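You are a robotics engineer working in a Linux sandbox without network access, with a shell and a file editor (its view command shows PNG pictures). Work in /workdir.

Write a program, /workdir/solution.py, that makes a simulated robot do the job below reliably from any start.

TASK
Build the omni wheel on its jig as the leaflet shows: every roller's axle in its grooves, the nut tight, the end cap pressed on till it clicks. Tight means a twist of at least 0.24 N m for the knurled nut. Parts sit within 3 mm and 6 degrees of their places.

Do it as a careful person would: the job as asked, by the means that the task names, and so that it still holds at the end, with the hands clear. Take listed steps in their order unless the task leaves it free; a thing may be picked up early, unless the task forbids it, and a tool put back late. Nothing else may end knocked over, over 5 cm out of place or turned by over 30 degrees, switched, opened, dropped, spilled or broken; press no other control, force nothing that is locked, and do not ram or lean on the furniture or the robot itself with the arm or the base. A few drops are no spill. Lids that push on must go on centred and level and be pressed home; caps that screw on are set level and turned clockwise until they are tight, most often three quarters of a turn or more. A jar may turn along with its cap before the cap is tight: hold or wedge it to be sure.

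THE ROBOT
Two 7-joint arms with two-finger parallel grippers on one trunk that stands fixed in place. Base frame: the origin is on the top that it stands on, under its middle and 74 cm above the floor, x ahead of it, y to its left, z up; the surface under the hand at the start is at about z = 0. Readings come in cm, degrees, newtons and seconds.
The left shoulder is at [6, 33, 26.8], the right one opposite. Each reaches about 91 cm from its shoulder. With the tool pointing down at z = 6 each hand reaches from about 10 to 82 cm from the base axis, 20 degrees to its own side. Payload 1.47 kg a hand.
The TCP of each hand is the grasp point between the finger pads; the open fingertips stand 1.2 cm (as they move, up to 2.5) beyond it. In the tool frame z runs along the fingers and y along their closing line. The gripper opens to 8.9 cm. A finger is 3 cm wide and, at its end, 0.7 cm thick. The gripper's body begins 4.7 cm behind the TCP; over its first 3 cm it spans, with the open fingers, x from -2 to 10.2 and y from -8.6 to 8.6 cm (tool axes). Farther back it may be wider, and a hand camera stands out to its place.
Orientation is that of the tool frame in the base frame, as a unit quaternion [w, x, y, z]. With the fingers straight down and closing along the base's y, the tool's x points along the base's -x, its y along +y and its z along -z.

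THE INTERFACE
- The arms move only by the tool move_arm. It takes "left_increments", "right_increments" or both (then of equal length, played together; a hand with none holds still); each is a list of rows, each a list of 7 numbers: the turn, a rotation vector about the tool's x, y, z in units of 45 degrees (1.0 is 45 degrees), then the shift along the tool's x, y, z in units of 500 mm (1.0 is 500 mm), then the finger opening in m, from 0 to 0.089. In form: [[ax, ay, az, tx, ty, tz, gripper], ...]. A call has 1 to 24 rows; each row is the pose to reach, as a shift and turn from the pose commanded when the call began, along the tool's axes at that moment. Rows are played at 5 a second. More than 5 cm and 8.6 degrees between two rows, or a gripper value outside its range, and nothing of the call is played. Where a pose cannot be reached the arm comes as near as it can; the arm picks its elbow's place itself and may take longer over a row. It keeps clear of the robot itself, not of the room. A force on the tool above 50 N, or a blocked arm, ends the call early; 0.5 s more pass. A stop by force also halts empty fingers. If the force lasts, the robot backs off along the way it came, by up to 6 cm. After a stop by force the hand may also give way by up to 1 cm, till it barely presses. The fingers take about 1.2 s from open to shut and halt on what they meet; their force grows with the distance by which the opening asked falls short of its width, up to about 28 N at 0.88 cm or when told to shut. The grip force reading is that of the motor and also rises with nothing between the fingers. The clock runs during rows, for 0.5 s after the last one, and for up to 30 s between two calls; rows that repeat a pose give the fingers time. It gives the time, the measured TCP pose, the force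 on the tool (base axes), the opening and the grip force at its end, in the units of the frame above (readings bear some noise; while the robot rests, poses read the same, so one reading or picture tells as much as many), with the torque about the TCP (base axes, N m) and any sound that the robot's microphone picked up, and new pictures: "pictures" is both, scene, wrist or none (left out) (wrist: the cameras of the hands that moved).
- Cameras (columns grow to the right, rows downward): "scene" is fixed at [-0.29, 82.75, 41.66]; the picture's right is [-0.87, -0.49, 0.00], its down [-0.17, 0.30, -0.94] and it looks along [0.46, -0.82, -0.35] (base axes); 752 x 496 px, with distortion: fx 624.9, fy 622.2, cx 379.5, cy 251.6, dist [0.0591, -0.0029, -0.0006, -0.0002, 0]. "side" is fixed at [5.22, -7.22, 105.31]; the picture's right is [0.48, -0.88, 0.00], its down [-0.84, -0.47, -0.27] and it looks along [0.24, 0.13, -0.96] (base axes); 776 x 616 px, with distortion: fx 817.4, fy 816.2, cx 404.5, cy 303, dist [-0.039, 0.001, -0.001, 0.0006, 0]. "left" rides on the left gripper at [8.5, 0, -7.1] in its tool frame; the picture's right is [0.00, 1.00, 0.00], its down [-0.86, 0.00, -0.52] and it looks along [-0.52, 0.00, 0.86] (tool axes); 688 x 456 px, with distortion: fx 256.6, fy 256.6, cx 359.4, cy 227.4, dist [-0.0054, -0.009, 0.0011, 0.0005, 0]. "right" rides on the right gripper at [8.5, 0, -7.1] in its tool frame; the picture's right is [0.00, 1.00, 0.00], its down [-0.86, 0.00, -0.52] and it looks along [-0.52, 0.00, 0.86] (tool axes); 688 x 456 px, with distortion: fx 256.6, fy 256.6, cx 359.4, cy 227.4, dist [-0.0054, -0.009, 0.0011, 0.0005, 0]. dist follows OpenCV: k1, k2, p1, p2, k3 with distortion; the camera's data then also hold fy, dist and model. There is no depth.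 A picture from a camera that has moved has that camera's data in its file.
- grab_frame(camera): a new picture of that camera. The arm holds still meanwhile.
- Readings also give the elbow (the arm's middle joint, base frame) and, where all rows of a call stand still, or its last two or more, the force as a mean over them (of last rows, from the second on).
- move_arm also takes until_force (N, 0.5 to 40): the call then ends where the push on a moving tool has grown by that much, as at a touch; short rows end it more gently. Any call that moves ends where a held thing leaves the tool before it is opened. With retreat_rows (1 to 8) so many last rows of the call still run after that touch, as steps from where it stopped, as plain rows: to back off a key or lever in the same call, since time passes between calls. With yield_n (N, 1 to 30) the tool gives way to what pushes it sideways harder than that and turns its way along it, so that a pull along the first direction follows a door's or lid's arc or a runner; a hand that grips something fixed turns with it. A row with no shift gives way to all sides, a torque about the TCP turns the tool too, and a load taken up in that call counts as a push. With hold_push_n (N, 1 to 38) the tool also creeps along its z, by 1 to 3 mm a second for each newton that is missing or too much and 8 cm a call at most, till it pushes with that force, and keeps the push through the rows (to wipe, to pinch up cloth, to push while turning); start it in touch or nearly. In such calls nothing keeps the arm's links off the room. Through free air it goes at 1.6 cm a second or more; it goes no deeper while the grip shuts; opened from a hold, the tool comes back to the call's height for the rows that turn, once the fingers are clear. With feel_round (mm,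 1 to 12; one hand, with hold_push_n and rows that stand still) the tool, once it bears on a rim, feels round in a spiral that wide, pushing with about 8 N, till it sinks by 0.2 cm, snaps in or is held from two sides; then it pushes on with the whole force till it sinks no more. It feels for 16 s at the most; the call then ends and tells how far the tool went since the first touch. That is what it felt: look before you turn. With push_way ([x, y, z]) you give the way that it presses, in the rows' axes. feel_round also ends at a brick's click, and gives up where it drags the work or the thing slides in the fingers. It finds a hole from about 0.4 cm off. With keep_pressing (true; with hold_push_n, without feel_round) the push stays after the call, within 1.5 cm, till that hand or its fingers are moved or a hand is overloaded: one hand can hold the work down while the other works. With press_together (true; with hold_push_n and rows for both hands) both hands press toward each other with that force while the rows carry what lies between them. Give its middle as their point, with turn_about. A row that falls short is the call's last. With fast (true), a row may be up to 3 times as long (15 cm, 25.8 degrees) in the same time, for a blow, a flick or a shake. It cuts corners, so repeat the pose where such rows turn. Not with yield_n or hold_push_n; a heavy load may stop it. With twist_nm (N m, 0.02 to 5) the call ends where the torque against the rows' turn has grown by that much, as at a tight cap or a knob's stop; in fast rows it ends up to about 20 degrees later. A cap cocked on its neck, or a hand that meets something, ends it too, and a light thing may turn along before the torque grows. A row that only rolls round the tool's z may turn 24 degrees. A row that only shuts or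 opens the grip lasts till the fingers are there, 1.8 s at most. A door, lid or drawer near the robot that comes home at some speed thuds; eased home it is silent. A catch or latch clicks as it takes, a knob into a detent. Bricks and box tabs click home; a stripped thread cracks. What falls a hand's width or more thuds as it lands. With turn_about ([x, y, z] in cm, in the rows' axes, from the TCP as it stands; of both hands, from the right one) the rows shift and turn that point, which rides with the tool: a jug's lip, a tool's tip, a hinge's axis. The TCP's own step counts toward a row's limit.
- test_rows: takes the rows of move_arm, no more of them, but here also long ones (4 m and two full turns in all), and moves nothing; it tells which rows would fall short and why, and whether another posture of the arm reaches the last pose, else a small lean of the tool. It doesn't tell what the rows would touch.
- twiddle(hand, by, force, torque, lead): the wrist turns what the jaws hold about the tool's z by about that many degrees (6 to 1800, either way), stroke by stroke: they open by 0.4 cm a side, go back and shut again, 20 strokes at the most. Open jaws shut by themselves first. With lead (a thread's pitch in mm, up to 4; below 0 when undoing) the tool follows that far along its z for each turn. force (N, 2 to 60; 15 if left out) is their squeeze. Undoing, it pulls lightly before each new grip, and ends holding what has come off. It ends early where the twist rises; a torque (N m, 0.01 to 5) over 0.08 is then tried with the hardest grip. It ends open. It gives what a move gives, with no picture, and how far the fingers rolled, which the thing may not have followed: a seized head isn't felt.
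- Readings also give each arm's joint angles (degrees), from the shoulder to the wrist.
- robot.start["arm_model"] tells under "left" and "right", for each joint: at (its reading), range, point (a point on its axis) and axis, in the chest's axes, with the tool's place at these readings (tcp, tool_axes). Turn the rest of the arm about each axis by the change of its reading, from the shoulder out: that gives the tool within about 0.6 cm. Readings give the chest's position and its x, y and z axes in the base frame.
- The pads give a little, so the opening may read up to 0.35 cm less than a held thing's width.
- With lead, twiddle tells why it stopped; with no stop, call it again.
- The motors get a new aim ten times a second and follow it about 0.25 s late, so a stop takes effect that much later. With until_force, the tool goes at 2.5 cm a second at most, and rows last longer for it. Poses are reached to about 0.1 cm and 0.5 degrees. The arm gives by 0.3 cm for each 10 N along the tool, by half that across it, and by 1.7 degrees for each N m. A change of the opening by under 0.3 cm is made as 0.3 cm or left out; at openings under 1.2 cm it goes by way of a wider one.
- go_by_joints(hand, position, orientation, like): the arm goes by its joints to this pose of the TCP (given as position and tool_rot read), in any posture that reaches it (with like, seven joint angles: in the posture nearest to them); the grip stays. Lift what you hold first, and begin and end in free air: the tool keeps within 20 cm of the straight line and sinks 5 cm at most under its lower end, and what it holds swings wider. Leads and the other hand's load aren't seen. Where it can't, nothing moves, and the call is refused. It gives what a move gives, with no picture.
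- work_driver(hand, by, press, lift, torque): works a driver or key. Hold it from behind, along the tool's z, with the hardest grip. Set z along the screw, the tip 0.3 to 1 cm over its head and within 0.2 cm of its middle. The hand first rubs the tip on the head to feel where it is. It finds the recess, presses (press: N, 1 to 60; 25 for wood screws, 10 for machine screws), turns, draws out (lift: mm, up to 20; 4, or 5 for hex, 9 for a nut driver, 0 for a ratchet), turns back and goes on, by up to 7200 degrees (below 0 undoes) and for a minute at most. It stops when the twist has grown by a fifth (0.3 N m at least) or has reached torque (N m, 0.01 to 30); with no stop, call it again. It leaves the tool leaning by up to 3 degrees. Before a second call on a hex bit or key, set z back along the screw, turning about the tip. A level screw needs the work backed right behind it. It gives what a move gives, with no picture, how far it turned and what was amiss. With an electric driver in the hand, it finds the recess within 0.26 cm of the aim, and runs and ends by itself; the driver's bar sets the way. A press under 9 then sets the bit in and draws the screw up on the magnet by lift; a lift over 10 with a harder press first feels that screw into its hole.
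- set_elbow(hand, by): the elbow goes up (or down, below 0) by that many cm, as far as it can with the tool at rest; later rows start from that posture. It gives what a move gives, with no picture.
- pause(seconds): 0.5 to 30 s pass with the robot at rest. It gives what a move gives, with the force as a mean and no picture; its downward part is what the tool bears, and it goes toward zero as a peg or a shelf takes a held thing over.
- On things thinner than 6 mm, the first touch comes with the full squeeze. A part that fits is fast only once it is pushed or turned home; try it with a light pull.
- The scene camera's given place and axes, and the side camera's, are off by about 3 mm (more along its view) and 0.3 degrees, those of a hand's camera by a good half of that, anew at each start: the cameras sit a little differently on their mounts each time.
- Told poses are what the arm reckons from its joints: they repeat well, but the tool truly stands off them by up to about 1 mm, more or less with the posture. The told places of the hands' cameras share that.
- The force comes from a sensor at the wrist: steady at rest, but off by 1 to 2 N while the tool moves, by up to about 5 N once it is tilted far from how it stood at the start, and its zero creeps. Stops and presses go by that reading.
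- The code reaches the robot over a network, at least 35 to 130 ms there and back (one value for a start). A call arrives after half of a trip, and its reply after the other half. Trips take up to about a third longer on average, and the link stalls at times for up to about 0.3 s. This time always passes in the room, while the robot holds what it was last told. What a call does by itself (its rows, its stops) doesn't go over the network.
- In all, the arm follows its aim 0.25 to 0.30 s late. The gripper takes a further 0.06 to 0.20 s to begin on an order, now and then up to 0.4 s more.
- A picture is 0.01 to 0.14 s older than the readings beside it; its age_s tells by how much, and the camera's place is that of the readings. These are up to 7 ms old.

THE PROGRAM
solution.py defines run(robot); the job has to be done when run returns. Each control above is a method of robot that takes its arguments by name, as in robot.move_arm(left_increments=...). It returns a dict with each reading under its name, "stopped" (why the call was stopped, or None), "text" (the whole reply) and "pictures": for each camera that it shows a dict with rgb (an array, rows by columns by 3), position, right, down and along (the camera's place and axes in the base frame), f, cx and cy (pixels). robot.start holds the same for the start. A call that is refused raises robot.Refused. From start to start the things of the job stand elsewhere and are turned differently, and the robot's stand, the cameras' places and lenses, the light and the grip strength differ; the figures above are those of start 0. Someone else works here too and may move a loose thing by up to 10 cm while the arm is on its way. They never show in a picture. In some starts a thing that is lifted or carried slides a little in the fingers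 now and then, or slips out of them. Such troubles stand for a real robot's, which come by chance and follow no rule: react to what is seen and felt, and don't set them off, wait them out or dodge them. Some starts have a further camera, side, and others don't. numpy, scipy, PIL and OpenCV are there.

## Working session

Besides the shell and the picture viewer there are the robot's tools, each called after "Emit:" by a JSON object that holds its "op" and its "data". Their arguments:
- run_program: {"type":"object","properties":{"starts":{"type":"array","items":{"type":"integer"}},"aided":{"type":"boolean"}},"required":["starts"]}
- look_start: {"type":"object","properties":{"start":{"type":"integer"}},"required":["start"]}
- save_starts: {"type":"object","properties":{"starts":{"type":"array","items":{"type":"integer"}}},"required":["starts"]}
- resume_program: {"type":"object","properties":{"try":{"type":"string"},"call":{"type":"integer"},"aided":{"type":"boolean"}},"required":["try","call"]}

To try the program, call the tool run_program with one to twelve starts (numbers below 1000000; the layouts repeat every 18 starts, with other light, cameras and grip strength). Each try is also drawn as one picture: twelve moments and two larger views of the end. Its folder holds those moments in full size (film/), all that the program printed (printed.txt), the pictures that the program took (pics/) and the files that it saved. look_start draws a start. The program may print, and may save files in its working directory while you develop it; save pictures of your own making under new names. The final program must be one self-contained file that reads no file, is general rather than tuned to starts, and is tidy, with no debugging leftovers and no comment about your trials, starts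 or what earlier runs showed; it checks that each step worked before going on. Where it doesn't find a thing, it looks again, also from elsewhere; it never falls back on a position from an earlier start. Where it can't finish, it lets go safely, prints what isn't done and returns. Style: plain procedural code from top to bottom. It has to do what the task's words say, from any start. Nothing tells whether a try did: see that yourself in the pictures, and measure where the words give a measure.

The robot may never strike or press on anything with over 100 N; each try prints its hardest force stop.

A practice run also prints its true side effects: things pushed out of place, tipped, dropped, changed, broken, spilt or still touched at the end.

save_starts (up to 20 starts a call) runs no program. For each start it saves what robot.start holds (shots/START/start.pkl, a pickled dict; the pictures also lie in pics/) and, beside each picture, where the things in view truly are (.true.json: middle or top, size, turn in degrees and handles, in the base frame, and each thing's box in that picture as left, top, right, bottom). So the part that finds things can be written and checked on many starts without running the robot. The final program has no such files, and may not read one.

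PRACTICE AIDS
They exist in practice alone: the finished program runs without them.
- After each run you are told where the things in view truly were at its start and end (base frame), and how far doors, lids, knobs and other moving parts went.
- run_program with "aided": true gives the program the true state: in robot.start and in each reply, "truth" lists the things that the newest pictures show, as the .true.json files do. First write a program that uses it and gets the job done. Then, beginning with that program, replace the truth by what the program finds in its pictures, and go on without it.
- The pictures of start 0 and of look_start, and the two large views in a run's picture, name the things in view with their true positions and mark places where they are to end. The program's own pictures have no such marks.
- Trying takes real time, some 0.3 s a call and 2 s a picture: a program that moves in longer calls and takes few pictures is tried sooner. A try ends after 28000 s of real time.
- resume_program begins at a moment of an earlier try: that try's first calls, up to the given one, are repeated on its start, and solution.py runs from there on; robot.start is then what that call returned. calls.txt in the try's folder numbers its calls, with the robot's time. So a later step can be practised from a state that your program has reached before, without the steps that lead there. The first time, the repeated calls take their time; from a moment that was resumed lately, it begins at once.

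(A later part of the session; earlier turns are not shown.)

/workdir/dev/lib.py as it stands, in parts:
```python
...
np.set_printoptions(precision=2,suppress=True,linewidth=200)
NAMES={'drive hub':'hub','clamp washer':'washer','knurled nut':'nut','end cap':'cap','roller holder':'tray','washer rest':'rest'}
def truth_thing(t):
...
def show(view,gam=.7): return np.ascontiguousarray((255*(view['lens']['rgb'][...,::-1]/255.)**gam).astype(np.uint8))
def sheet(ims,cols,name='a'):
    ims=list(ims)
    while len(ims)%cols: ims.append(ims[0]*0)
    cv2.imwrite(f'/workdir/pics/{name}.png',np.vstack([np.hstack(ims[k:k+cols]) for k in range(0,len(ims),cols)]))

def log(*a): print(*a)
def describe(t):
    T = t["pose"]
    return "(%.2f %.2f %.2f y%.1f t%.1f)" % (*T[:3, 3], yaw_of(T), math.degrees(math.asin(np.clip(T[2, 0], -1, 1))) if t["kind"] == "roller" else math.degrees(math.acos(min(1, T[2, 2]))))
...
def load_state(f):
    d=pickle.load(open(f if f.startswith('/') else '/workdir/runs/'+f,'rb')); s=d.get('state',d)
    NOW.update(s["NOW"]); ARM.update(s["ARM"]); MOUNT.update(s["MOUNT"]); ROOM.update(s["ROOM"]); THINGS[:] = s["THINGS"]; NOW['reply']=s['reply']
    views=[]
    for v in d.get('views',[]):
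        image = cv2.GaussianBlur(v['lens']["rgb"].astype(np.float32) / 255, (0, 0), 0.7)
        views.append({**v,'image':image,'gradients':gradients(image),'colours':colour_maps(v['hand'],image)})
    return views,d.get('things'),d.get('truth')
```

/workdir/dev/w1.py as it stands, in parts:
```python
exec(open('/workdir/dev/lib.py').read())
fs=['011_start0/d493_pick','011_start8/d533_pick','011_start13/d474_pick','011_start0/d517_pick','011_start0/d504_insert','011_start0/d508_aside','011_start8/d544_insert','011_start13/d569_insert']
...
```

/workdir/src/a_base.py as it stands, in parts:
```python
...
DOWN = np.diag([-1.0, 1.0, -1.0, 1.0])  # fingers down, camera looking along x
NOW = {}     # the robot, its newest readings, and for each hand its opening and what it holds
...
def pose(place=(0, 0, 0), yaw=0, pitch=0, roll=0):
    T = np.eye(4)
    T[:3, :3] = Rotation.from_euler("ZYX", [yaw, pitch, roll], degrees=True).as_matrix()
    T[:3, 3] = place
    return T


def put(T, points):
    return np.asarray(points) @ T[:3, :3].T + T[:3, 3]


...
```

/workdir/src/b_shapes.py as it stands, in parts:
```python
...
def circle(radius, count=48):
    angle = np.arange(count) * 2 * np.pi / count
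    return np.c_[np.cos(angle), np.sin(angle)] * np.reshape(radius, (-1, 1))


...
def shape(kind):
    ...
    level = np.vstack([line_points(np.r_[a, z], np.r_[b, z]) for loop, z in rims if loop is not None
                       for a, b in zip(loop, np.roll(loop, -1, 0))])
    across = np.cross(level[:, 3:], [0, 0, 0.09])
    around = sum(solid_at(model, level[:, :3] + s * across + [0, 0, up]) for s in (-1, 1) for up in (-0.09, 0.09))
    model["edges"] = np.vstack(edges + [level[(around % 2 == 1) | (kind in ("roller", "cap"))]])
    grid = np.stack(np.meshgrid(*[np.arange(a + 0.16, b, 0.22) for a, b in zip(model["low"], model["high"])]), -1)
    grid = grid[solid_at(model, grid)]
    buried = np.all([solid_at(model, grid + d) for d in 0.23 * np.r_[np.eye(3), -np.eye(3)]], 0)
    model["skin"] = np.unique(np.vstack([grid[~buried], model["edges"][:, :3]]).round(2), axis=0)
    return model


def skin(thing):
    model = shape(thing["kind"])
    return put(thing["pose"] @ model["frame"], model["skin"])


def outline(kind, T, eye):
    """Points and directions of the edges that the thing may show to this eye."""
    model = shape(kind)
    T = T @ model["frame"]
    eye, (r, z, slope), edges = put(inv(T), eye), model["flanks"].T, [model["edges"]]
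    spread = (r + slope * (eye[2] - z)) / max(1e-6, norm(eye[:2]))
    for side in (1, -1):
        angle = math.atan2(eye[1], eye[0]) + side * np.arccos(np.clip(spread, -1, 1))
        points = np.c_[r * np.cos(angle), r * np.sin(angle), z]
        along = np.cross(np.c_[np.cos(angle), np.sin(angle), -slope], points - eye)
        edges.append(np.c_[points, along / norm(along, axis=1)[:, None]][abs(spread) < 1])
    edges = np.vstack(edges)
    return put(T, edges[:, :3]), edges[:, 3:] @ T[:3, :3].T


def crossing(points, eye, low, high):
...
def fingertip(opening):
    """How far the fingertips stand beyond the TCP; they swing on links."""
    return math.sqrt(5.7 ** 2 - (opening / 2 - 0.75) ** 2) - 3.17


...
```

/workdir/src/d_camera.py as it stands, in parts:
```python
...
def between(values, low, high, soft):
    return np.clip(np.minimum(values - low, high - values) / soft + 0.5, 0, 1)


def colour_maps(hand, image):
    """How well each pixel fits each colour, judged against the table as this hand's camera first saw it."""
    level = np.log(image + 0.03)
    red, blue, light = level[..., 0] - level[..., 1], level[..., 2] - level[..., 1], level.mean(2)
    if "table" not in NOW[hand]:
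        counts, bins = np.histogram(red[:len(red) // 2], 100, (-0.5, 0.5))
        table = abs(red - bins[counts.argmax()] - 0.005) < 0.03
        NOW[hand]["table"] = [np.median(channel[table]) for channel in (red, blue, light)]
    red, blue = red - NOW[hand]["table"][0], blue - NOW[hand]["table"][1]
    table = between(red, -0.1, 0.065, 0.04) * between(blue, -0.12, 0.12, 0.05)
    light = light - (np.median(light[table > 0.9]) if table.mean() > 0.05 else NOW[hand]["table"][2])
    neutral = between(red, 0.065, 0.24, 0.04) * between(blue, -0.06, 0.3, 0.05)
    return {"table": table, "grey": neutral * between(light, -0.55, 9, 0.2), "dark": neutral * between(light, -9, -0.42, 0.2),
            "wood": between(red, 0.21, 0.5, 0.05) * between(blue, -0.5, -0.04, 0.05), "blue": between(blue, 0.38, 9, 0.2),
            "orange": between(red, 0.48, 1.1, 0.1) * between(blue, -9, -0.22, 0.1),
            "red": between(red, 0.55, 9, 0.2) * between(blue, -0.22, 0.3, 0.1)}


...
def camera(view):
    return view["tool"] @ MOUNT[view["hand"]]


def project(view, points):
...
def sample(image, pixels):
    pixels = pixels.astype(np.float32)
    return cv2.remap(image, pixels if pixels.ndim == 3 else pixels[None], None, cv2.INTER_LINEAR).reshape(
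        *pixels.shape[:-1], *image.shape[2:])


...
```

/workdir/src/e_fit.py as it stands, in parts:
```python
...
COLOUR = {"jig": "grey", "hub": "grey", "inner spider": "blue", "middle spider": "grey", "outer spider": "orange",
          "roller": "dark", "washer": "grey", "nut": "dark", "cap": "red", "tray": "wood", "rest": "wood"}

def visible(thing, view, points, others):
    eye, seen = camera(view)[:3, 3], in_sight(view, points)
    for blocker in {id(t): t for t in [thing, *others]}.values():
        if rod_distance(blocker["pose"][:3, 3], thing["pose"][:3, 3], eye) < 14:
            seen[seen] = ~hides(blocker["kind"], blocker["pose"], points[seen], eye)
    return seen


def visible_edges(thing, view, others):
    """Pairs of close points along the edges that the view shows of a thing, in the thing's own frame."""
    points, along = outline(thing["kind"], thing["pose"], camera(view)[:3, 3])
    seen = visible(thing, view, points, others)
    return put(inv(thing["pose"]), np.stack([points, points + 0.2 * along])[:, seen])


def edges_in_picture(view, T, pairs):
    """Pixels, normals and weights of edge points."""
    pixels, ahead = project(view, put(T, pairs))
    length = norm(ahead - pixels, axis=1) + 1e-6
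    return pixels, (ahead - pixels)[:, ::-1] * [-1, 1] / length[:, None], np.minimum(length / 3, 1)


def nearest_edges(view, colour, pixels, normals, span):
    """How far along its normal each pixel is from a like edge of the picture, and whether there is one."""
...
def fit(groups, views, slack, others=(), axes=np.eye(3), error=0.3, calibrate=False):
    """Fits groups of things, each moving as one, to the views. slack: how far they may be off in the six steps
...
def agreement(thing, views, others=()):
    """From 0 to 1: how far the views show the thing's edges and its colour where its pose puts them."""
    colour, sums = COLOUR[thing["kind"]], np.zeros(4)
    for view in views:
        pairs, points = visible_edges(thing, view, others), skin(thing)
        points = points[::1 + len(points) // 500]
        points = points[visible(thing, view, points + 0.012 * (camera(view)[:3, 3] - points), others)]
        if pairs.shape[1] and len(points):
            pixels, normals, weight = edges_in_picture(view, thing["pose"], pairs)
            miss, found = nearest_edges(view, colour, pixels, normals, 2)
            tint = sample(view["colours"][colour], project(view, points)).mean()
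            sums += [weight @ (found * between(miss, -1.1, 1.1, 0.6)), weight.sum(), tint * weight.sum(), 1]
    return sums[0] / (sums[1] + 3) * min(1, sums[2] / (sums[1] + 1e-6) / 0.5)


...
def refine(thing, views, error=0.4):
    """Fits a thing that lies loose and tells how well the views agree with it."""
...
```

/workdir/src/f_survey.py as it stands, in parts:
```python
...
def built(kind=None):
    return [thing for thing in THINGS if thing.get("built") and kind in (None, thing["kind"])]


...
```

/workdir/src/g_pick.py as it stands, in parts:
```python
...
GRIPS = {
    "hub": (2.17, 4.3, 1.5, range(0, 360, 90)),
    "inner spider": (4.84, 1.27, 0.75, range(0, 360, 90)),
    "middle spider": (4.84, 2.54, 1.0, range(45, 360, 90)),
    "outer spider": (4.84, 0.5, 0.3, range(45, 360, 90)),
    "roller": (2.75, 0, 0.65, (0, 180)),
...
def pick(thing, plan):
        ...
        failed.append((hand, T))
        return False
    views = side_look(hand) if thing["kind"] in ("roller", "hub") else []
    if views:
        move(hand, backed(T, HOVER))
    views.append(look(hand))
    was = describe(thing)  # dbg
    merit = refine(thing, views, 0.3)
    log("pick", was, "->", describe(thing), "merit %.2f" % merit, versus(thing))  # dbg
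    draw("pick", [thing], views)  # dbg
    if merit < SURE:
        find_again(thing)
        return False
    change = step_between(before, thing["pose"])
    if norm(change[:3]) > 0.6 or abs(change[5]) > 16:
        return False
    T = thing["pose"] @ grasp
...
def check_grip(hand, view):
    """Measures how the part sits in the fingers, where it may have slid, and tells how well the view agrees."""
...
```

View /workdir/pics/a.png

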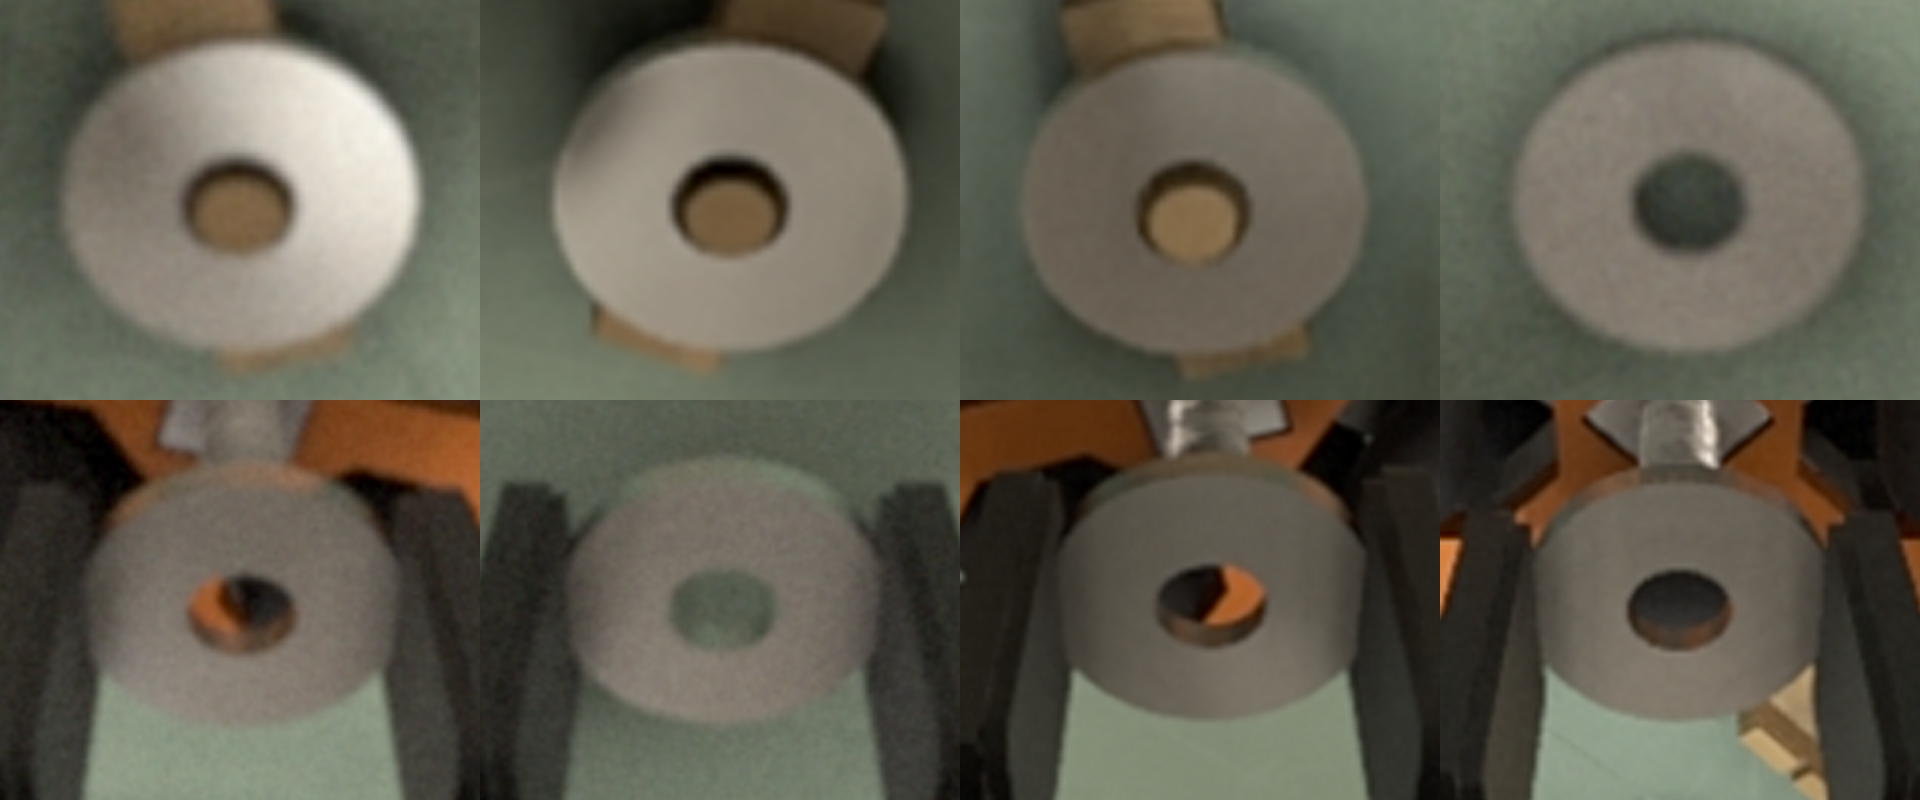

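```bash
cd /workdir && python3 - <<'E'
import re
p='src/b_shapes.py'; s=open(p).read()
s=s.replace("""    edges = np.vstack(edges)
    return put(T, edges[:, :3]), edges[:, 3:] @ T[:3, :3].T""","""    edges = np.vstack(edges)
    if kind == "washer":  # its sides mirror what is around them
        edges = edges[edges[:, 2] > 0.39]
    return put(T, edges[:, :3]), edges[:, 3:] @ T[:3, :3].T""")
open(p,'w').write(s)
p='src/d_camera.py'; s=open(p).read()
s=s.replace("""    return {"table": table, "grey": neutral * between(light, -0.55, 9, 0.2), "dark": neutral * between(light, -9, -0.42, 0.2),
""","""    return {"table": table, "grey": neutral * between(light, -0.55, 9, 0.2), "dark": neutral * between(light, -9, -0.42, 0.2),
            "steel": neutral * between(light, -0.95, 9, 0.2),
""")
open(p,'w').write(s)
p='src/e_fit.py'; s=open(p).read()
s=s.replace('''"washer": "grey"''','''"washer": "steel"''')
open(p,'w').write(s)
E
cat > dev/w2.py <<'E'
exec(open('/workdir/dev/lib.py').read())
fs=sorted(glob.glob('/workdir/runs/011_start*/d[456]*.pkl'))
for f in fs:
    d=pickle.load(open(f,'rb'))
    if not d['things'] or d['things'][0]['kind']!='washer': continue
    views,things,truth=load_state(f); v=views[-1]; w=things[0]
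    tr=[t for t in truth if t['name']=='clamp washer']
    if not tr: continue
    c=np.array(tr[0]['centre'])
    if 'pick' in f:
        w['pose']=pose([c[0]+.15,c[1]-.1,c[2]-.2]); m=refine(w,views,.3)
    else:
        hand=v['hand']; closed,h,beyond,_=GRIPS['washer']
        NOW[hand]['thing']=w
        NOW[hand]['held']=inv(pose([0,0,h])@DOWN@pose([0,0,beyond-fingertip(closed)]))
        m=check_grip(hand,v)
    P=put(w['pose'],[0,0,.2]); px=project(v,put(w['pose'],np.c_[circle(1.3,12),np.full(12,.4)]))
    lv=np.log(v['image']+.03); T=NOW[v['hand']]['table']
    s=sample(lv,px); print(f[14:],'merit %.2f'%m,c-P,tr[0].get('tilt'),'red',np.percentile(s[:,0]-s[:,1]-T[0],[10,90]),'blue',np.percentile(s[:,2]-s[:,1]-T[1],[10,90]),'steel',sample(v['colours']['steel'],px).mean())
E
python3 dev/w2.py
```

```text
011_start0/d493_pick.pkl merit 0.96 [-0.01 -0.04 -0.  ] 0 red [0.13 0.17] blue [0.05 0.1 ] steel 1.0
  grip [ -0.12   0.01  -0.22  -0.   -26.28  -0.  ] merit 0.28 78 
011_start0/d504_insert.pkl merit 0.28 [ 0.08  0.03 -0.24] 0 red [0.07 0.19] blue [0.03 0.08] steel 0.8783014
  grip [ -0.19   0.02  -0.13  -0.02 -27.01  -0.05] merit 0.36 78 
011_start0/d508_aside.pkl merit 0.36 [ 0.1   0.06 -0.11] 0 red [0.12 0.18] blue [0.04 0.08] steel 0.95572406
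011_start0/d517_pick.pkl merit 0.96 [-0.09  0.04 -0.  ] 0 red [0.17 0.18] blue [0.06 0.08] steel 1.0
011_start0/d528_pick.pkl merit 0.96 [-0.02 -0.03 -0.  ] 0 red [0.15 0.17] blue [0.05 0.07] steel 1.0
011_start0/d541_pick.pkl merit 0.96 [-0.04 -0.01  0.  ] 0 red [0.16 0.18] blue [0.05 0.06] steel 1.0
011_start0/d554_pick.pkl merit 0.93 [-0.05  0.    0.  ] 0 red [0.17 0.18] blue [0.04 0.06] steel 1.0
011_start0/d565_pick.pkl merit 0.83 [-0.08 -0.01  0.  ] 0 red [0.17 0.18] blue [0.04 0.06] steel 1.0
011_start0/d578_pick.pkl merit 0.80 [-0.05 -0.02  0.  ] 0 red [0.16 0.17] blue [0.04 0.06] steel 1.0
011_start0/d591_pick.pkl merit 0.83 [-0.07 -0.05  0.  ] 0 red [0.17 0.18] blue [0.06 0.07] steel 1.0
011_start13/d474_pick.pkl merit 0.46 [-0.08 -0.04 -0.  ] 0 red [0.19 0.22] blue [-0.    0.04] steel 0.9999996
011_start13/d484_pick.pkl merit 0.52 [-0.09 -0.03 -0.  ] 0 red [0.19 0.22] blue [-0.01  0.04] steel 0.9892473
011_start13/d494_pick.pkl merit 0.47 [-0.12  0.   -0.  ] 0 red [0.19 0.22] blue [-0.    0.04] steel 0.98383135
011_start13/d504_pick.pkl merit 0.47 [-0.08 -0.   -0.  ] 0 red [0.19 0.21] blue [-0.    0.05] steel 1.0
011_start13/d514_pick.pkl merit 0.46 [-0.1   0.02 -0.  ] 0 red [0.19 0.22] blue [-0.01  0.05] steel 0.999779
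011_start13/d524_pick.pkl merit 0.48 [-0.07 -0.02 -0.  ] 0 red [0.18 0.22] blue [-0.    0.04] steel 0.9962767
011_start13/d534_pick.pkl merit 0.50 [-0.1  -0.02 -0.  ] 0 red [0.18 0.22] blue [0.   0.05] steel 0.9993383
  grip [ -0.17   0.    -0.37  -0.04 -30.9   -0.09] merit 0.37 78 
011_start13/d545_insert.pkl merit 0.37 [-0.08 -0.06 -0.25] 1 red [0.04 0.2 ] blue [0.01 0.04] steel 0.8012511
  grip [ -0.17   0.01  -0.24  -0.07 -24.88  -0.16] merit 0.38 78 
011_start13/d549_aside.pkl merit 0.38 [-0.11 -0.12 -0.09] 1 red [0.15 0.18] blue [0.03 0.05] steel 0.9659672
011_start13/d558_pick.pkl merit 0.70 [-0.06 -0.02 -0.  ] 0 red [0.17 0.19] blue [0.04 0.06] steel 1.0
  grip [-0.49  0.01  0.9   0.12  2.41 -0.04] merit 0.42 78 
011_start13/d569_insert.pkl merit 0.42 [-0.43 -0.42  0.49] 0 red [0.18 0.2 ] blue [0.02 0.04] steel 1.0
  grip [ -0.48   0.01   0.89   0.11 -15.26   0.17] merit 0.34 78 
011_start13/d573_aside.pkl merit 0.34 [-0.33 -0.36  0.51] 0 red [0.18 0.18] blue [0.04 0.04] steel 1.0
011_start8/d533_pick.pkl merit 0.79 [-0.07 -0.09 -0.  ] 0 red [0.15 0.16] blue [0.06 0.08] steel 1.0
  grip [-0.68 -0.03  0.16  0.04 16.48 -0.09] merit 0.24 78 
011_start8/d544_insert.pkl merit 0.24 [0.18 0.62 0.09] 0 red [0.16 0.41] blue [0.02 0.06] steel 0.8333333
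  grip [-0.27  0.07  0.34  0.14 -3.06  0.04] merit 0.49 78 
011_start8/d548_aside.pkl merit 0.49 [-0.14  0.25  0.26] 0 red [0.16 0.17] blue [0.04 0.04] steel 1.0
011_start8/d558_pick.pkl merit 0.45 [-0.11  0.08 -0.  ] 0 red [0.15 0.17] blue [0.03 0.07] steel 1.0
011_start8/d568_pick.pkl merit 0.49 [-0.05  0.07 -0.  ] 0 red [0.15 0.17] blue [0.03 0.06] steel 1.0
011_start8/d581_pick.pkl merit 0.67 [-0.06  0.08 -0.  ] 0 red [0.16 0.17] blue [0.04 0.06] steel 1.0
011_start8/d594_pick.pkl merit 0.57 [-0.08  0.08 -0.  ] 0 red [0.15 0.17] blue [0.03 0.06] steel 1.0
011_start8/d607_pick.pkl merit 0.60 [-0.08  0.08 -0.  ] 0 red [0.15 0.17] blue [0.04 0.06] steel 1.0
011_start8/d617_pick.pkl merit 0.48 [-0.09  0.08 -0.  ] 0 red [0.15 0.17] blue [0.03 0.07] steel 1.0
011_start8/d627_pick.pkl merit 0.61 [-0.07  0.09 -0.  ] 0 red [0.16 0.17] blue [0.04 0.06] steel 1.0
```

```bash
cd /workdir && cat > dev/w1.py <<'E'
exec(open('/workdir/dev/lib.py').read())
fs=['011_start0/d493_pick','011_start8/d533_pick','011_start13/d474_pick','011_start8/d558_pick','011_start0/d504_insert','011_start0/d508_aside','011_start8/d544_insert','011_start13/d545_insert']
ims=[]
for f in fs:
    views,things,truth=load_state(f+'.pkl'); v=views[-1]
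    t=[t for t in truth if t['name']=='clamp washer'][0]; c=np.array(t['centre']); print(t, put(inv(v['tool']),c))
    p=project(v,np.array([c],float))[0]; s=4 if 'pick' not in f else 6
    A=np.array([[s,0,240-s*p[0]],[0,s,200-s*p[1]]],float)
    im=cv2.warpAffine(show(v,.8),A,(480,400),flags=cv2.INTER_CUBIC)
    w={'kind':'washer','pose':pose(c-[0,0,.2])}
    for q in project(v,put(w['pose'],visible_edges(w,v,[])[0])): cv2.circle(im,tuple(np.round((q*s+A[:,2])*8).astype(int)),9,(0,255,0),-1,16,3)
    ims.append(im)
sheet(ims,4)
E
python3 dev/w1.py
```

```text
{'name': 'clamp washer', 'centre': [43.6, 19.7, 1.2], 'size': [3.8, 3.8, 0.4], 'yaw': -107.0, 'tilt': 0, 'foot_top_z': [1.0, 1.4]} [-0.05  0.04  7.4 ]
{'name': 'clamp washer', 'centre': [38.7, 9.0, 1.2], 'size': [3.8, 3.8, 0.4], 'yaw': -81.0, 'tilt': 0, 'foot_top_z': [1.0, 1.4]} [-0.15 -0.    7.41]
{'name': 'clamp washer', 'centre': [39.1, 17.1, 1.2], 'size': [3.8, 3.8, 0.4], 'yaw': -74.0, 'tilt': 0, 'foot_top_z': [1.0, 1.4]} [0.03 0.13 7.46]
{'name': 'clamp washer', 'centre': [37.0, -15.5, 0.2], 'size': [3.8, 3.8, 0.4], 'yaw': -128.0, 'tilt': 0, 'foot_top_z': [0.0, 0.4]} [0.48 0.09 7.93]
{'name': 'clamp washer', 'centre': [29.2, 5.6, 13.5], 'size': [3.8, 3.8, 0.4], 'yaw': -153.0, 'tilt': 0, 'foot_top_z': [13.3, 13.7]} [ 0.06 -0.    1.95]
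{'name': 'clamp washer', 'centre': [26.1, -9.0, 4.7], 'size': [3.8, 3.8, 0.4], 'yaw': -151.0, 'tilt': 0, 'foot_top_z': [4.5, 4.9]} [ 0.02 -0.02  1.91]
{'name': 'clamp washer', 'centre': [24.0, -9.5, 13.5], 'size': [3.8, 3.8, 0.4], 'yaw': -129.0, 'tilt': 0, 'foot_top_z': [13.3, 13.7]} [-0.09 -0.05  2.  ]
{'name': 'clamp washer', 'centre': [24.0, 0.5, 13.6], 'size': [3.8, 3.8, 0.4], 'yaw': -112.0, 'tilt': 1, 'foot_top_z': [13.4, 13.8]} [0.03 0.02 1.82]
```

View /workdir/pics/a.png

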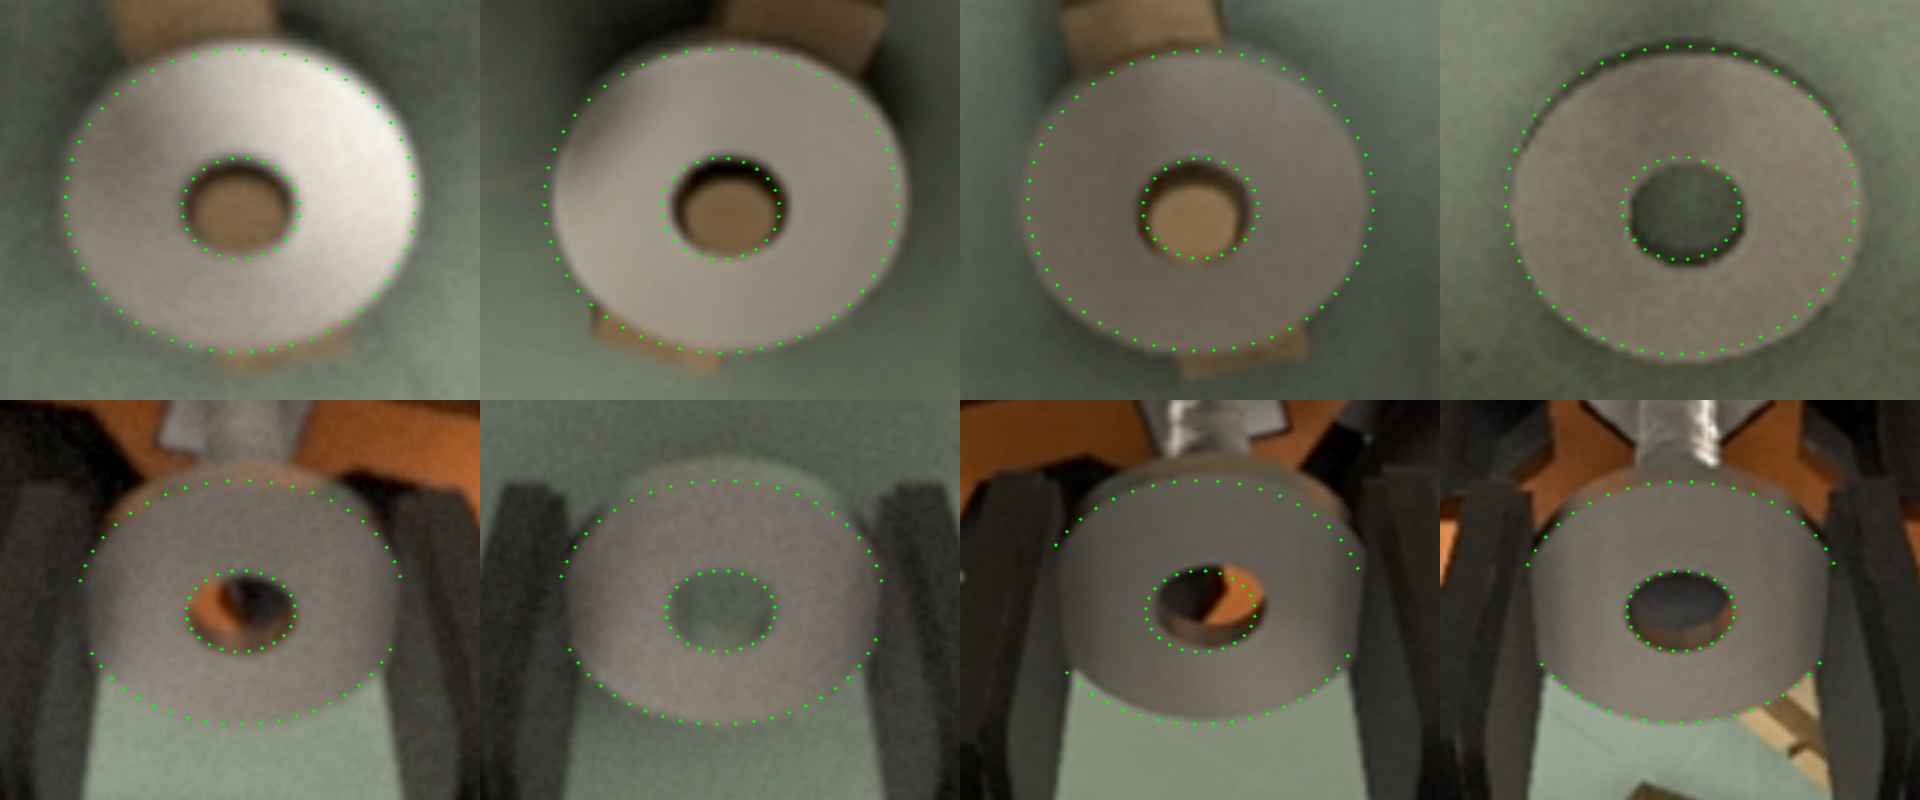

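```bash
cd /workdir && cat > dev/w3.py <<'E'
exec(open('/workdir/dev/lib.py').read())
for f in ['011_start0/d504_insert','011_start0/d508_aside','011_start13/d474_pick','011_start8/d558_pick']:
    views,things,truth=load_state(f+'.pkl'); v=views[-1]
    t=[t for t in truth if t['name']=='clamp washer'][0]; c=np.array(t['centre'])
    w={'kind':'washer','pose':pose(c-[0,0,.2])}
    pairs=visible_edges(w,v,[]); px,n,wt=edges_in_picture(v,w['pose'],pairs)
    miss,found=nearest_edges(v,'steel',px,n,2)
    print(f,agreement(w,[v],built()),found.mean(),np.where(found,miss,9).round(1))
    gx,gy=[sample(g,px) for g in v['gradients']]
    print((norm(gx*n[:,:1]+gy*n[:,1:],axis=1)/(sample(v['image'],px).mean(1)+.15)).round(2))
E
python3 dev/w3.py
```

```text
011_start0/d504_insert 0.12406142860700034 0.8656716417910447 [-0.8  9.   9.  -1.3 -1.7 -1.6 -1.2 -1.8  9.  -0.4 -0.8 -0.9 -1.1  0.1  9.   9.   0.1  1.   0.6  1.1  1.1  0.9  1.1  0.6  0.8  1.   1.   0.7  0.9  0.8  0.9  9.   9.   0.3 -0.7  0.1  0.1  0.4  0.9
 -0.   0.3  9.  -0.7 -1.3 -1.4  9.  -0.9 -0.8 -0.9 -0.3 -0.   0.1  0.5  0.8  0.9  1.2  1.   0.9  0.8  0.8  0.8  0.3 -0.4 -0.4 -0.6 -0.8 -1.2]
[0.05 0.03 0.02 0.02 0.02 0.04 0.04 0.05 0.2  0.3  0.25 0.15 0.13 0.19 0.14 0.06 0.04 0.02 0.03 0.02 0.02 0.03 0.04 0.04 0.04 0.04 0.05 0.06 0.06 0.08 0.11 0.09 0.1  0.14 0.13 0.2  0.28 0.28 0.18
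 0.07 0.06 0.04 0.06 0.23 0.14 0.08 0.11 0.11 0.11 0.15 0.19 0.24 0.25 0.22 0.15 0.13 0.19 0.22 0.19 0.25 0.25 0.27 0.3  0.31 0.3  0.26 0.23]
011_start0/d508_aside 0.3196126396612789 0.8235294117647058 [ 9.   9.   9.   9.   9.   9.   9.   0.2 -0.6 -1.  -0.6 -1.  -1.2 -1.1 -0.6 -0.  -0.4 -0.4 -0.2 -0.2 -0.6 -0.6 -0.4  0.  -0.1 -0.3 -0.  -0.7  9.   9.   1.1 -0.2  9.   0.5 -0.3 -0.9  0.5  0.8  0.5
  0.9  0.9  9.   1.1  9.   0.1  0.   0.1  0.1 -0.  -0.5 -0.8 -0.8 -0.7 -0.5 -0.1 -0.1  0.   0.1 -0.1  0.2  0.3  0.1 -0.2 -0.   0.7  0.9  0.5  0.7]
[0.02 0.02 0.02 0.02 0.02 0.02 0.02 0.06 0.16 0.15 0.25 0.17 0.12 0.12 0.23 0.16 0.19 0.18 0.15 0.14 0.12 0.11 0.1  0.07 0.07 0.07 0.06 0.04 0.02 0.02 0.02 0.07 0.07 0.16 0.15 0.14 0.13 0.19 0.19
 0.11 0.05 0.02 0.02 0.02 0.11 0.11 0.12 0.15 0.16 0.14 0.11 0.11 0.13 0.14 0.12 0.11 0.09 0.08 0.09 0.14 0.2  0.18 0.14 0.12 0.11 0.1  0.11 0.09]
011_start13/d474_pick 0.2039180124104608 1.0 [ 1.4  1.3  1.2  1.4  1.5  1.3  1.2  1.1  0.9  1.   1.   0.7  0.3  0.3  0.5  0.5  0.6  0.2 -0.2 -0.4 -0.4 -0.4 -0.5 -0.9 -1.  -0.9 -1.5 -1.4 -1.3 -1.2 -1.2 -1.1 -0.7 -0.6 -0.1  1.  -0.  -0.7 -0.5
 -0.3 -0.4 -0.1 -0.1  0.4  1.7  1.4  1.2  1.2  1.   1.2  1.5  1.5 -0.9 -0.3 -0.1  0.2  0.3 -0.4  1.3  0.7 -0.2 -0.6 -1.1 -1.2 -1.2 -1.1 -1.2 -0.9 -0.6 -0.4 -0.2  0.2  0.4  0.6  1.2]
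[0.04 0.04 0.05 0.05 0.06 0.09 0.1  0.11 0.15 0.14 0.15 0.16 0.11 0.13 0.13 0.14 0.11 0.11 0.19 0.19 0.17 0.16 0.15 0.13 0.1  0.1  0.07 0.06 0.07 0.08 0.08 0.09 0.12 0.13 0.12 0.13 0.14 0.14 0.18
 0.25 0.22 0.21 0.2  0.17 0.13 0.1  0.06 0.05 0.05 0.05 0.04 0.07 0.29 0.23 0.14 0.1  0.08 0.1  0.09 0.07 0.18 0.17 0.14 0.13 0.13 0.16 0.16 0.2  0.28 0.36 0.37 0.38 0.39 0.3  0.15]
011_start8/d558_pick 0.13407437795113214 0.92 [ 9.   1.4  1.1  1.   0.9  0.4 -0.1 -0.  -0.3 -0.6 -0.8 -0.8 -1.  -1.1 -1.3  1.2  1.2  0.9  1.   0.7  0.7  0.3  0.4  0.2  9.  -1.6 -1.4 -1.2 -1.1 -0.8 -0.4 -0.3  0.1  0.2  0.4  0.6  0.5  0.9  1.2
  1.3  1.5  1.6  1.3  1.8  1.8  1.9  9.   1.9  9.   9.   9.   1.4  0.9  0.6  0.2 -0.3 -0.8 -1.2 -1.3 -1.5 -2.  -1.8 -1.4 -1.5 -1.3 -0.5  0.1  0.5  0.8  1.2  1.7 -1.3  2.  -0.9  2. ]
[0.04 0.04 0.08 0.08 0.08 0.12 0.19 0.24 0.23 0.24 0.24 0.24 0.22 0.14 0.09 0.03 0.03 0.1  0.08 0.09 0.11 0.11 0.09 0.08 0.01 0.05 0.05 0.07 0.06 0.12 0.17 0.17 0.16 0.18 0.2  0.18 0.19 0.14 0.12
 0.1  0.09 0.06 0.09 0.06 0.06 0.03 0.04 0.07 0.03 0.03 0.02 0.14 0.22 0.27 0.25 0.2  0.15 0.08 0.07 0.06 0.07 0.06 0.1  0.09 0.12 0.28 0.39 0.41 0.38 0.24 0.17 0.06 0.04 0.02 0.02]
```

```bash
cd /workdir && python3 - <<'E'
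p='src/e_fit.py'; s=open(p).read()
s=s.replace("""        points = points[visible(thing, view, points + 0.012 * (camera(view)[:3, 3] - points), others)]
""","""        ray = camera(view)[:3, 3] - points
        points = points[visible(thing, view, points + 0.3 * ray / norm(ray, axis=1)[:, None], others)]
""")
open(p,'w').write(s)
E
python3 dev/w2.py | cut -c1-90 | grep -v pick.pkl;  python3 dev/w2.py | cut -c1-90 | grep pick.pkl | awk '{printf "%s ",$3}'
```

```text
  grip [ -0.12   0.01  -0.22  -0.   -26.28  -0.  ] merit 0.28 78 
011_start0/d504_insert.pkl merit 0.28 [ 0.08  0.03 -0.24] 0 red [0.07 0.19] blue [0.03 0.0
  grip [-0.13  0.01  0.16  0.29 -1.35  0.08] merit 0.43 78 
011_start0/d508_aside.pkl merit 0.43 [0.13 0.06 0.16] 0 red [0.17 0.19] blue [0.06 0.07] s
  grip [ -0.17   0.    -0.37  -0.04 -30.9   -0.09] merit 0.37 78 
011_start13/d545_insert.pkl merit 0.37 [-0.08 -0.06 -0.25] 1 red [0.04 0.2 ] blue [0.01 0.
  grip [ -0.16   0.    -0.32   0.11 -13.61   0.2 ] merit 0.35 78 
011_start13/d549_aside.pkl merit 0.35 [-0.14 -0.14 -0.18] 1 red [0.14 0.18] blue [0.03 0.0
  grip [-0.49  0.01  0.9   0.12  2.41 -0.04] merit 0.42 78 
011_start13/d569_insert.pkl merit 0.42 [-0.43 -0.42  0.49] 0 red [0.18 0.2 ] blue [0.02 0.
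  grip [-0.15  0.    0.7   0.29 -2.62  0.07] merit 0.41 78 
011_start13/d573_aside.pkl merit 0.41 [-0.13 -0.15  0.31] 0 red [0.18 0.19] blue [0.03 0.0
  grip [-0.09  0.06  0.48  0.09 15.83 -0.14] merit 0.25 78 
011_start8/d544_insert.pkl merit 0.25 [-0.09  0.09  0.4 ] 0 red [0.15 0.17] blue [0.05 0.0
  grip [-0.22  0.07  0.3   0.14 -2.62  0.06] merit 0.53 13 
011_start8/d548_aside.pkl merit 0.53 [-0.15  0.21  0.21] 0 red [0.16 0.17] blue [0.04 0.04
0.96 0.96 0.96 0.96 0.96 0.96 0.93 0.95 0.54 0.55 0.54 0.55 0.55 0.56 0.58 0.78 0.90 0.75 0.72 0.79 0.66 0.65 0.71 0.80 
```

```bash
cd /workdir && python3 dev/ev.py 011_start7 420 470 | cut -c1-170 | head -70
```

```text
== 011_start7
421 gripped F [-0.1, 0.2, -0.5] M [-0.02, -0.02, 0.0] w 2.76 28.2 [-0.04 0.02 -0.05 -0.35 -0.4 -0.29]
423 turn in seat left roller 5 cost 36 gap 0.04
426 grip [-0.25 0.01 0.04 -0. 2.44 -0.62] merit 0.60 5 | true-est [-0.13 -0.13 0.14] dyaw 2.6 tilt 45
426 wheel [-0.06 0.03 -0.01 0. -0. -0.27] [0.35, 0.47, 0.07, 0.82]
426 spider [-0.02 0.01 0.01 -0. -0. 0.07]
429 grip [0.01 0.02 -0.02 0. 0.09 0.7] merit 0.64 4 | true-est [-0.06 -0.15 0.11] dyaw 1.8 tilt 44
429 wheel [0.01 0. -0.03 0. -0. -0.07] [0.54, 0.47, 0.11, 0.82]
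429 spider [-0.01 0. 0.01 -0. -0. 0.07]
433 miss [0.01 0.06 -0.03 -0.18 0.1 0.2]
434 lowered to -0.02 False F [-0.8, 1.4, 2.8] M [0.06, -0.03, 0.02] w 2.76
440 placed [-0.27 -0.02 0.03 -0. 2.99 1.15] merit 0.56 | true-est [-0.08 -0.09 0.01] dyaw 2.0 tilt 43
440 plan roller (25.48 8.79 7.79 y45.0 t-3.0) cost 40 right (([0. , 0.8, 1.7]), ([180., 0., 24.]), 4.35)
440 plan roller (29.00 -9.00 1.39 y180.0 t0.0) cost 9 right (([0. , 0. , 1.8]), ([0., 0., 0.]), 4.35)
448 pick (29.00 -9.00 1.39 y180.0 t0.0) -> (28.99 -8.81 1.32 y179.9 t4.0) merit 0.72 | true-est [0.01 0.01 0.08] dyaw 1.1 tilt 5
454 gripped F [-0.3, -0.9, 1.0] M [0.01, 0.01, -0.01] w 2.76 27.7 [-0.04 0.02 -0.04 -0.12 0.19 -0.03]
456 turn in seat right roller 5 cost 24 gap 0.04
459 grip [0.02 0.01 -0.06 -0.01 -1.28 -1.37] merit 0.64 4 | true-est [0.01 0.04 0.06] dyaw -0.0 tilt 14
459 wheel [0.02 0.06 0.04 -0. 0. 0.31] [0.75, 0.47, 0.17, 0.34]
459 spider [-0.06 -0.11 0.02 0. -0. 2.36]
462 spot [30. -9. 1.39] cost 2
465 grip [-0.03 0.02 0.02 -0. -0.25 0.83] merit 0.61 4 | true-est [0.12 0.08 0.04] dyaw 0.5 tilt 0
467 set down [0. -0.04 -0.05 -0.01 0.27 0.08] F [0.0, -0.2, -0.2] M [0.02, -0.01, 0.0] w 2.76
470 plan roller (30.00 -9.00 1.39 y180.0 t0.0) cost 5 right (([0. , 0. , 1.8]), ([0., 0., 0.]), 4.35)
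   repeats: {}
```

```bash
cd /workdir && cat > dev/w3.py <<'E'
exec(open('/workdir/dev/lib.py').read())
for f in ['011_start0/d504_insert','011_start0/d508_aside','011_start13/d474_pick','011_start8/d558_pick']:
    views,things,truth=load_state(f+'.pkl'); v=views[-1]
    t=[t for t in truth if t['name']=='clamp washer'][0]; c=np.array(t['centre'])
    w={'kind':'washer','pose':pose(c-[0,0,.2])}
    points=skin(w); print(len(points), np.unique(points[:,2].round(2)))
    ray=camera(v)[:3,3]-points
    points=points[visible(w,v,points+.3*ray/norm(ray,axis=1)[:,None],built())]
    print(len(points),sample(v['colours']['steel'],project(v,points)).mean())
    for it in range(2):
        pairs=visible_edges(w,v,[]); px,n,wt=edges_in_picture(v,w['pose'],pairs)
        miss,found=nearest_edges(v,'steel',px,n,2)
        print(f,agreement(w,[v],built()),agreement(w,[v]),found.mean(),wt.sum(),(found*between(miss,-1.1,1.1,.6)).mean())
        fit([[w]],[v],[0.2, 0.05, 0.2, 0.5, 2, 1.5],built(),v['tool'][:3,:3],.25); print(describe(w),c)
E
python3 dev/w3.py
```

```text
534 [13.3  13.36 13.58 13.7 ]
320 0.68626094
011_start0/d504_insert 0.15688496021888296 0.15688496021888296 0.8656716417910447 67.0 0.6773091131648873
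(29.15 5.57 13.31 y0.0 t0.2) [29.2  5.6 13.5]
011_start0/d504_insert 0.22468091106882146 0.22468091106882146 0.8823529411764706 68.0 0.83995206224195
(29.15 5.57 13.31 y0.0 t0.3) [29.2  5.6 13.5]
534 [4.5  4.56 4.78 4.9 ]
318 0.835283
011_start0/d508_aside 0.45355063324628775 0.45355063324628775 0.8235294117647058 68.0 0.7698919331448931
(26.07 -9.04 4.45 y-0.0 t0.6) [26.1 -9.   4.7]
011_start0/d508_aside 0.4196685763481314 0.4196685763481314 0.803030303030303 66.0 0.8008355105392182
(26.06 -9.04 4.43 y-0.0 t0.9) [26.1 -9.   4.7]
534 [1.   1.06 1.28 1.4 ]
315 0.7423255
011_start13/d474_pick 0.2570539747293151 0.2570539747293151 1.0 70.36296075653448 0.6770097786881195
(39.18 17.09 1.09 y-0.0 t0.1) [39.1 17.1  1.2]
011_start13/d474_pick 0.40025452826696417 0.40025452826696417 1.0 70.62180786938798 0.9608705127055248
(39.18 17.08 1.11 y-0.0 t0.1) [39.1 17.1  1.2]
534 [0.   0.06 0.28 0.4 ]
313 0.7811908
011_start8/d558_pick 0.1578221056661962 0.1578221056661962 0.92 71.46901240100783 0.5195530163468915
(37.10 -15.55 0.05 y0.0 t0.2) [ 37.  -15.5   0.2]
011_start8/d558_pick 0.6713850692230882 0.6713850692230882 1.0 71.42711106893198 1.0
(37.10 -15.56 0.04 y0.0 t0.2) [ 37.  -15.5   0.2]
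```

```bash
cd /workdir && python3 - <<'E'
p='src/e_fit.py'; s=open(p).read()
s=s.replace("""        pairs, points = visible_edges(thing, view, others), skin(thing)
        points = points[::1 + len(points) // 500]
""","""        pairs, points = visible_edges(thing, view, others), skin(thing)[:500]
""")
open(p,'w').write(s)
p='src/b_shapes.py'; s=open(p).read()
s=s.replace("""    model["skin"] = np.unique(np.vstack([grid[~buried], model["edges"][:, :3]]).round(2), axis=0)
""","""    model["skin"] = np.random.default_rng(0).permutation(np.vstack([grid[~buried], model["edges"][:, :3]]))
""")
open(p,'w').write(s)
E
python3 dev/w2.py > /tmp/o.txt; cut -c1-90 /tmp/o.txt | grep -v pick.pkl;  grep pick.pkl /tmp/o.txt| awk '{printf "%s ",$3}'
```

```text
  grip [ 0.01  0.01  0.02  0.24  0.3  -0.01] merit 0.84 4 
011_start0/d504_insert.pkl merit 0.84 [ 0.05  0.02 -0.02] 0 red [0.17 0.19] blue [0.05 0.0
  grip [-0.03  0.01  0.06  0.29 -0.44  0.02] merit 0.79 4 
011_start0/d508_aside.pkl merit 0.79 [0.03 0.04 0.06] 0 red [0.16 0.18] blue [0.05 0.07] s
  grip [-0.04  0.01 -0.03  0.3  -0.44  0.02] merit 0.86 4 
011_start13/d545_insert.pkl merit 0.86 [-0.05 -0.04  0.06] 1 red [0.19 0.2 ] blue [0.03 0.
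  grip [-0.07  0.01  0.    0.17 -0.94  0.02] merit 0.85 4 
011_start13/d549_aside.pkl merit 0.85 [-0.1  -0.11  0.13] 1 red [0.18 0.19] blue [0.03 0.0
  grip [ 0.02  0.    0.51  0.18 -0.67  0.02] merit 0.87 4 
011_start13/d569_insert.pkl merit 0.87 [-0.07 -0.05  0.09] 0 red [0.19 0.2 ] blue [0.03 0.
  grip [ 0.03  0.01  0.49  0.22 -0.69  0.02] merit 0.87 4 
011_start13/d573_aside.pkl merit 0.87 [ 0.   -0.03  0.11] 0 red [0.18 0.19] blue [0.03 0.0
  grip [ 0.03  0.07  0.03  0.22  0.05 -0.  ] merit 0.83 4 
011_start8/d544_insert.pkl merit 0.83 [-0.15 -0.08 -0.05] 0 red [0.16 0.17] blue [0.05 0.0
  grip [-0.02  0.07  0.09  0.22 -0.64  0.02] merit 0.77 4 
011_start8/d548_aside.pkl merit 0.77 [-0.19  0.01 -0.  ] 0 red [0.16 0.16] blue [0.04 0.05
0.96 0.96 0.96 0.96 0.96 0.96 0.96 0.96 0.90 0.90 0.85 0.89 0.89 0.88 0.88 0.96 0.95 0.96 0.96 0.96 0.96 0.96 0.96 0.96 
```

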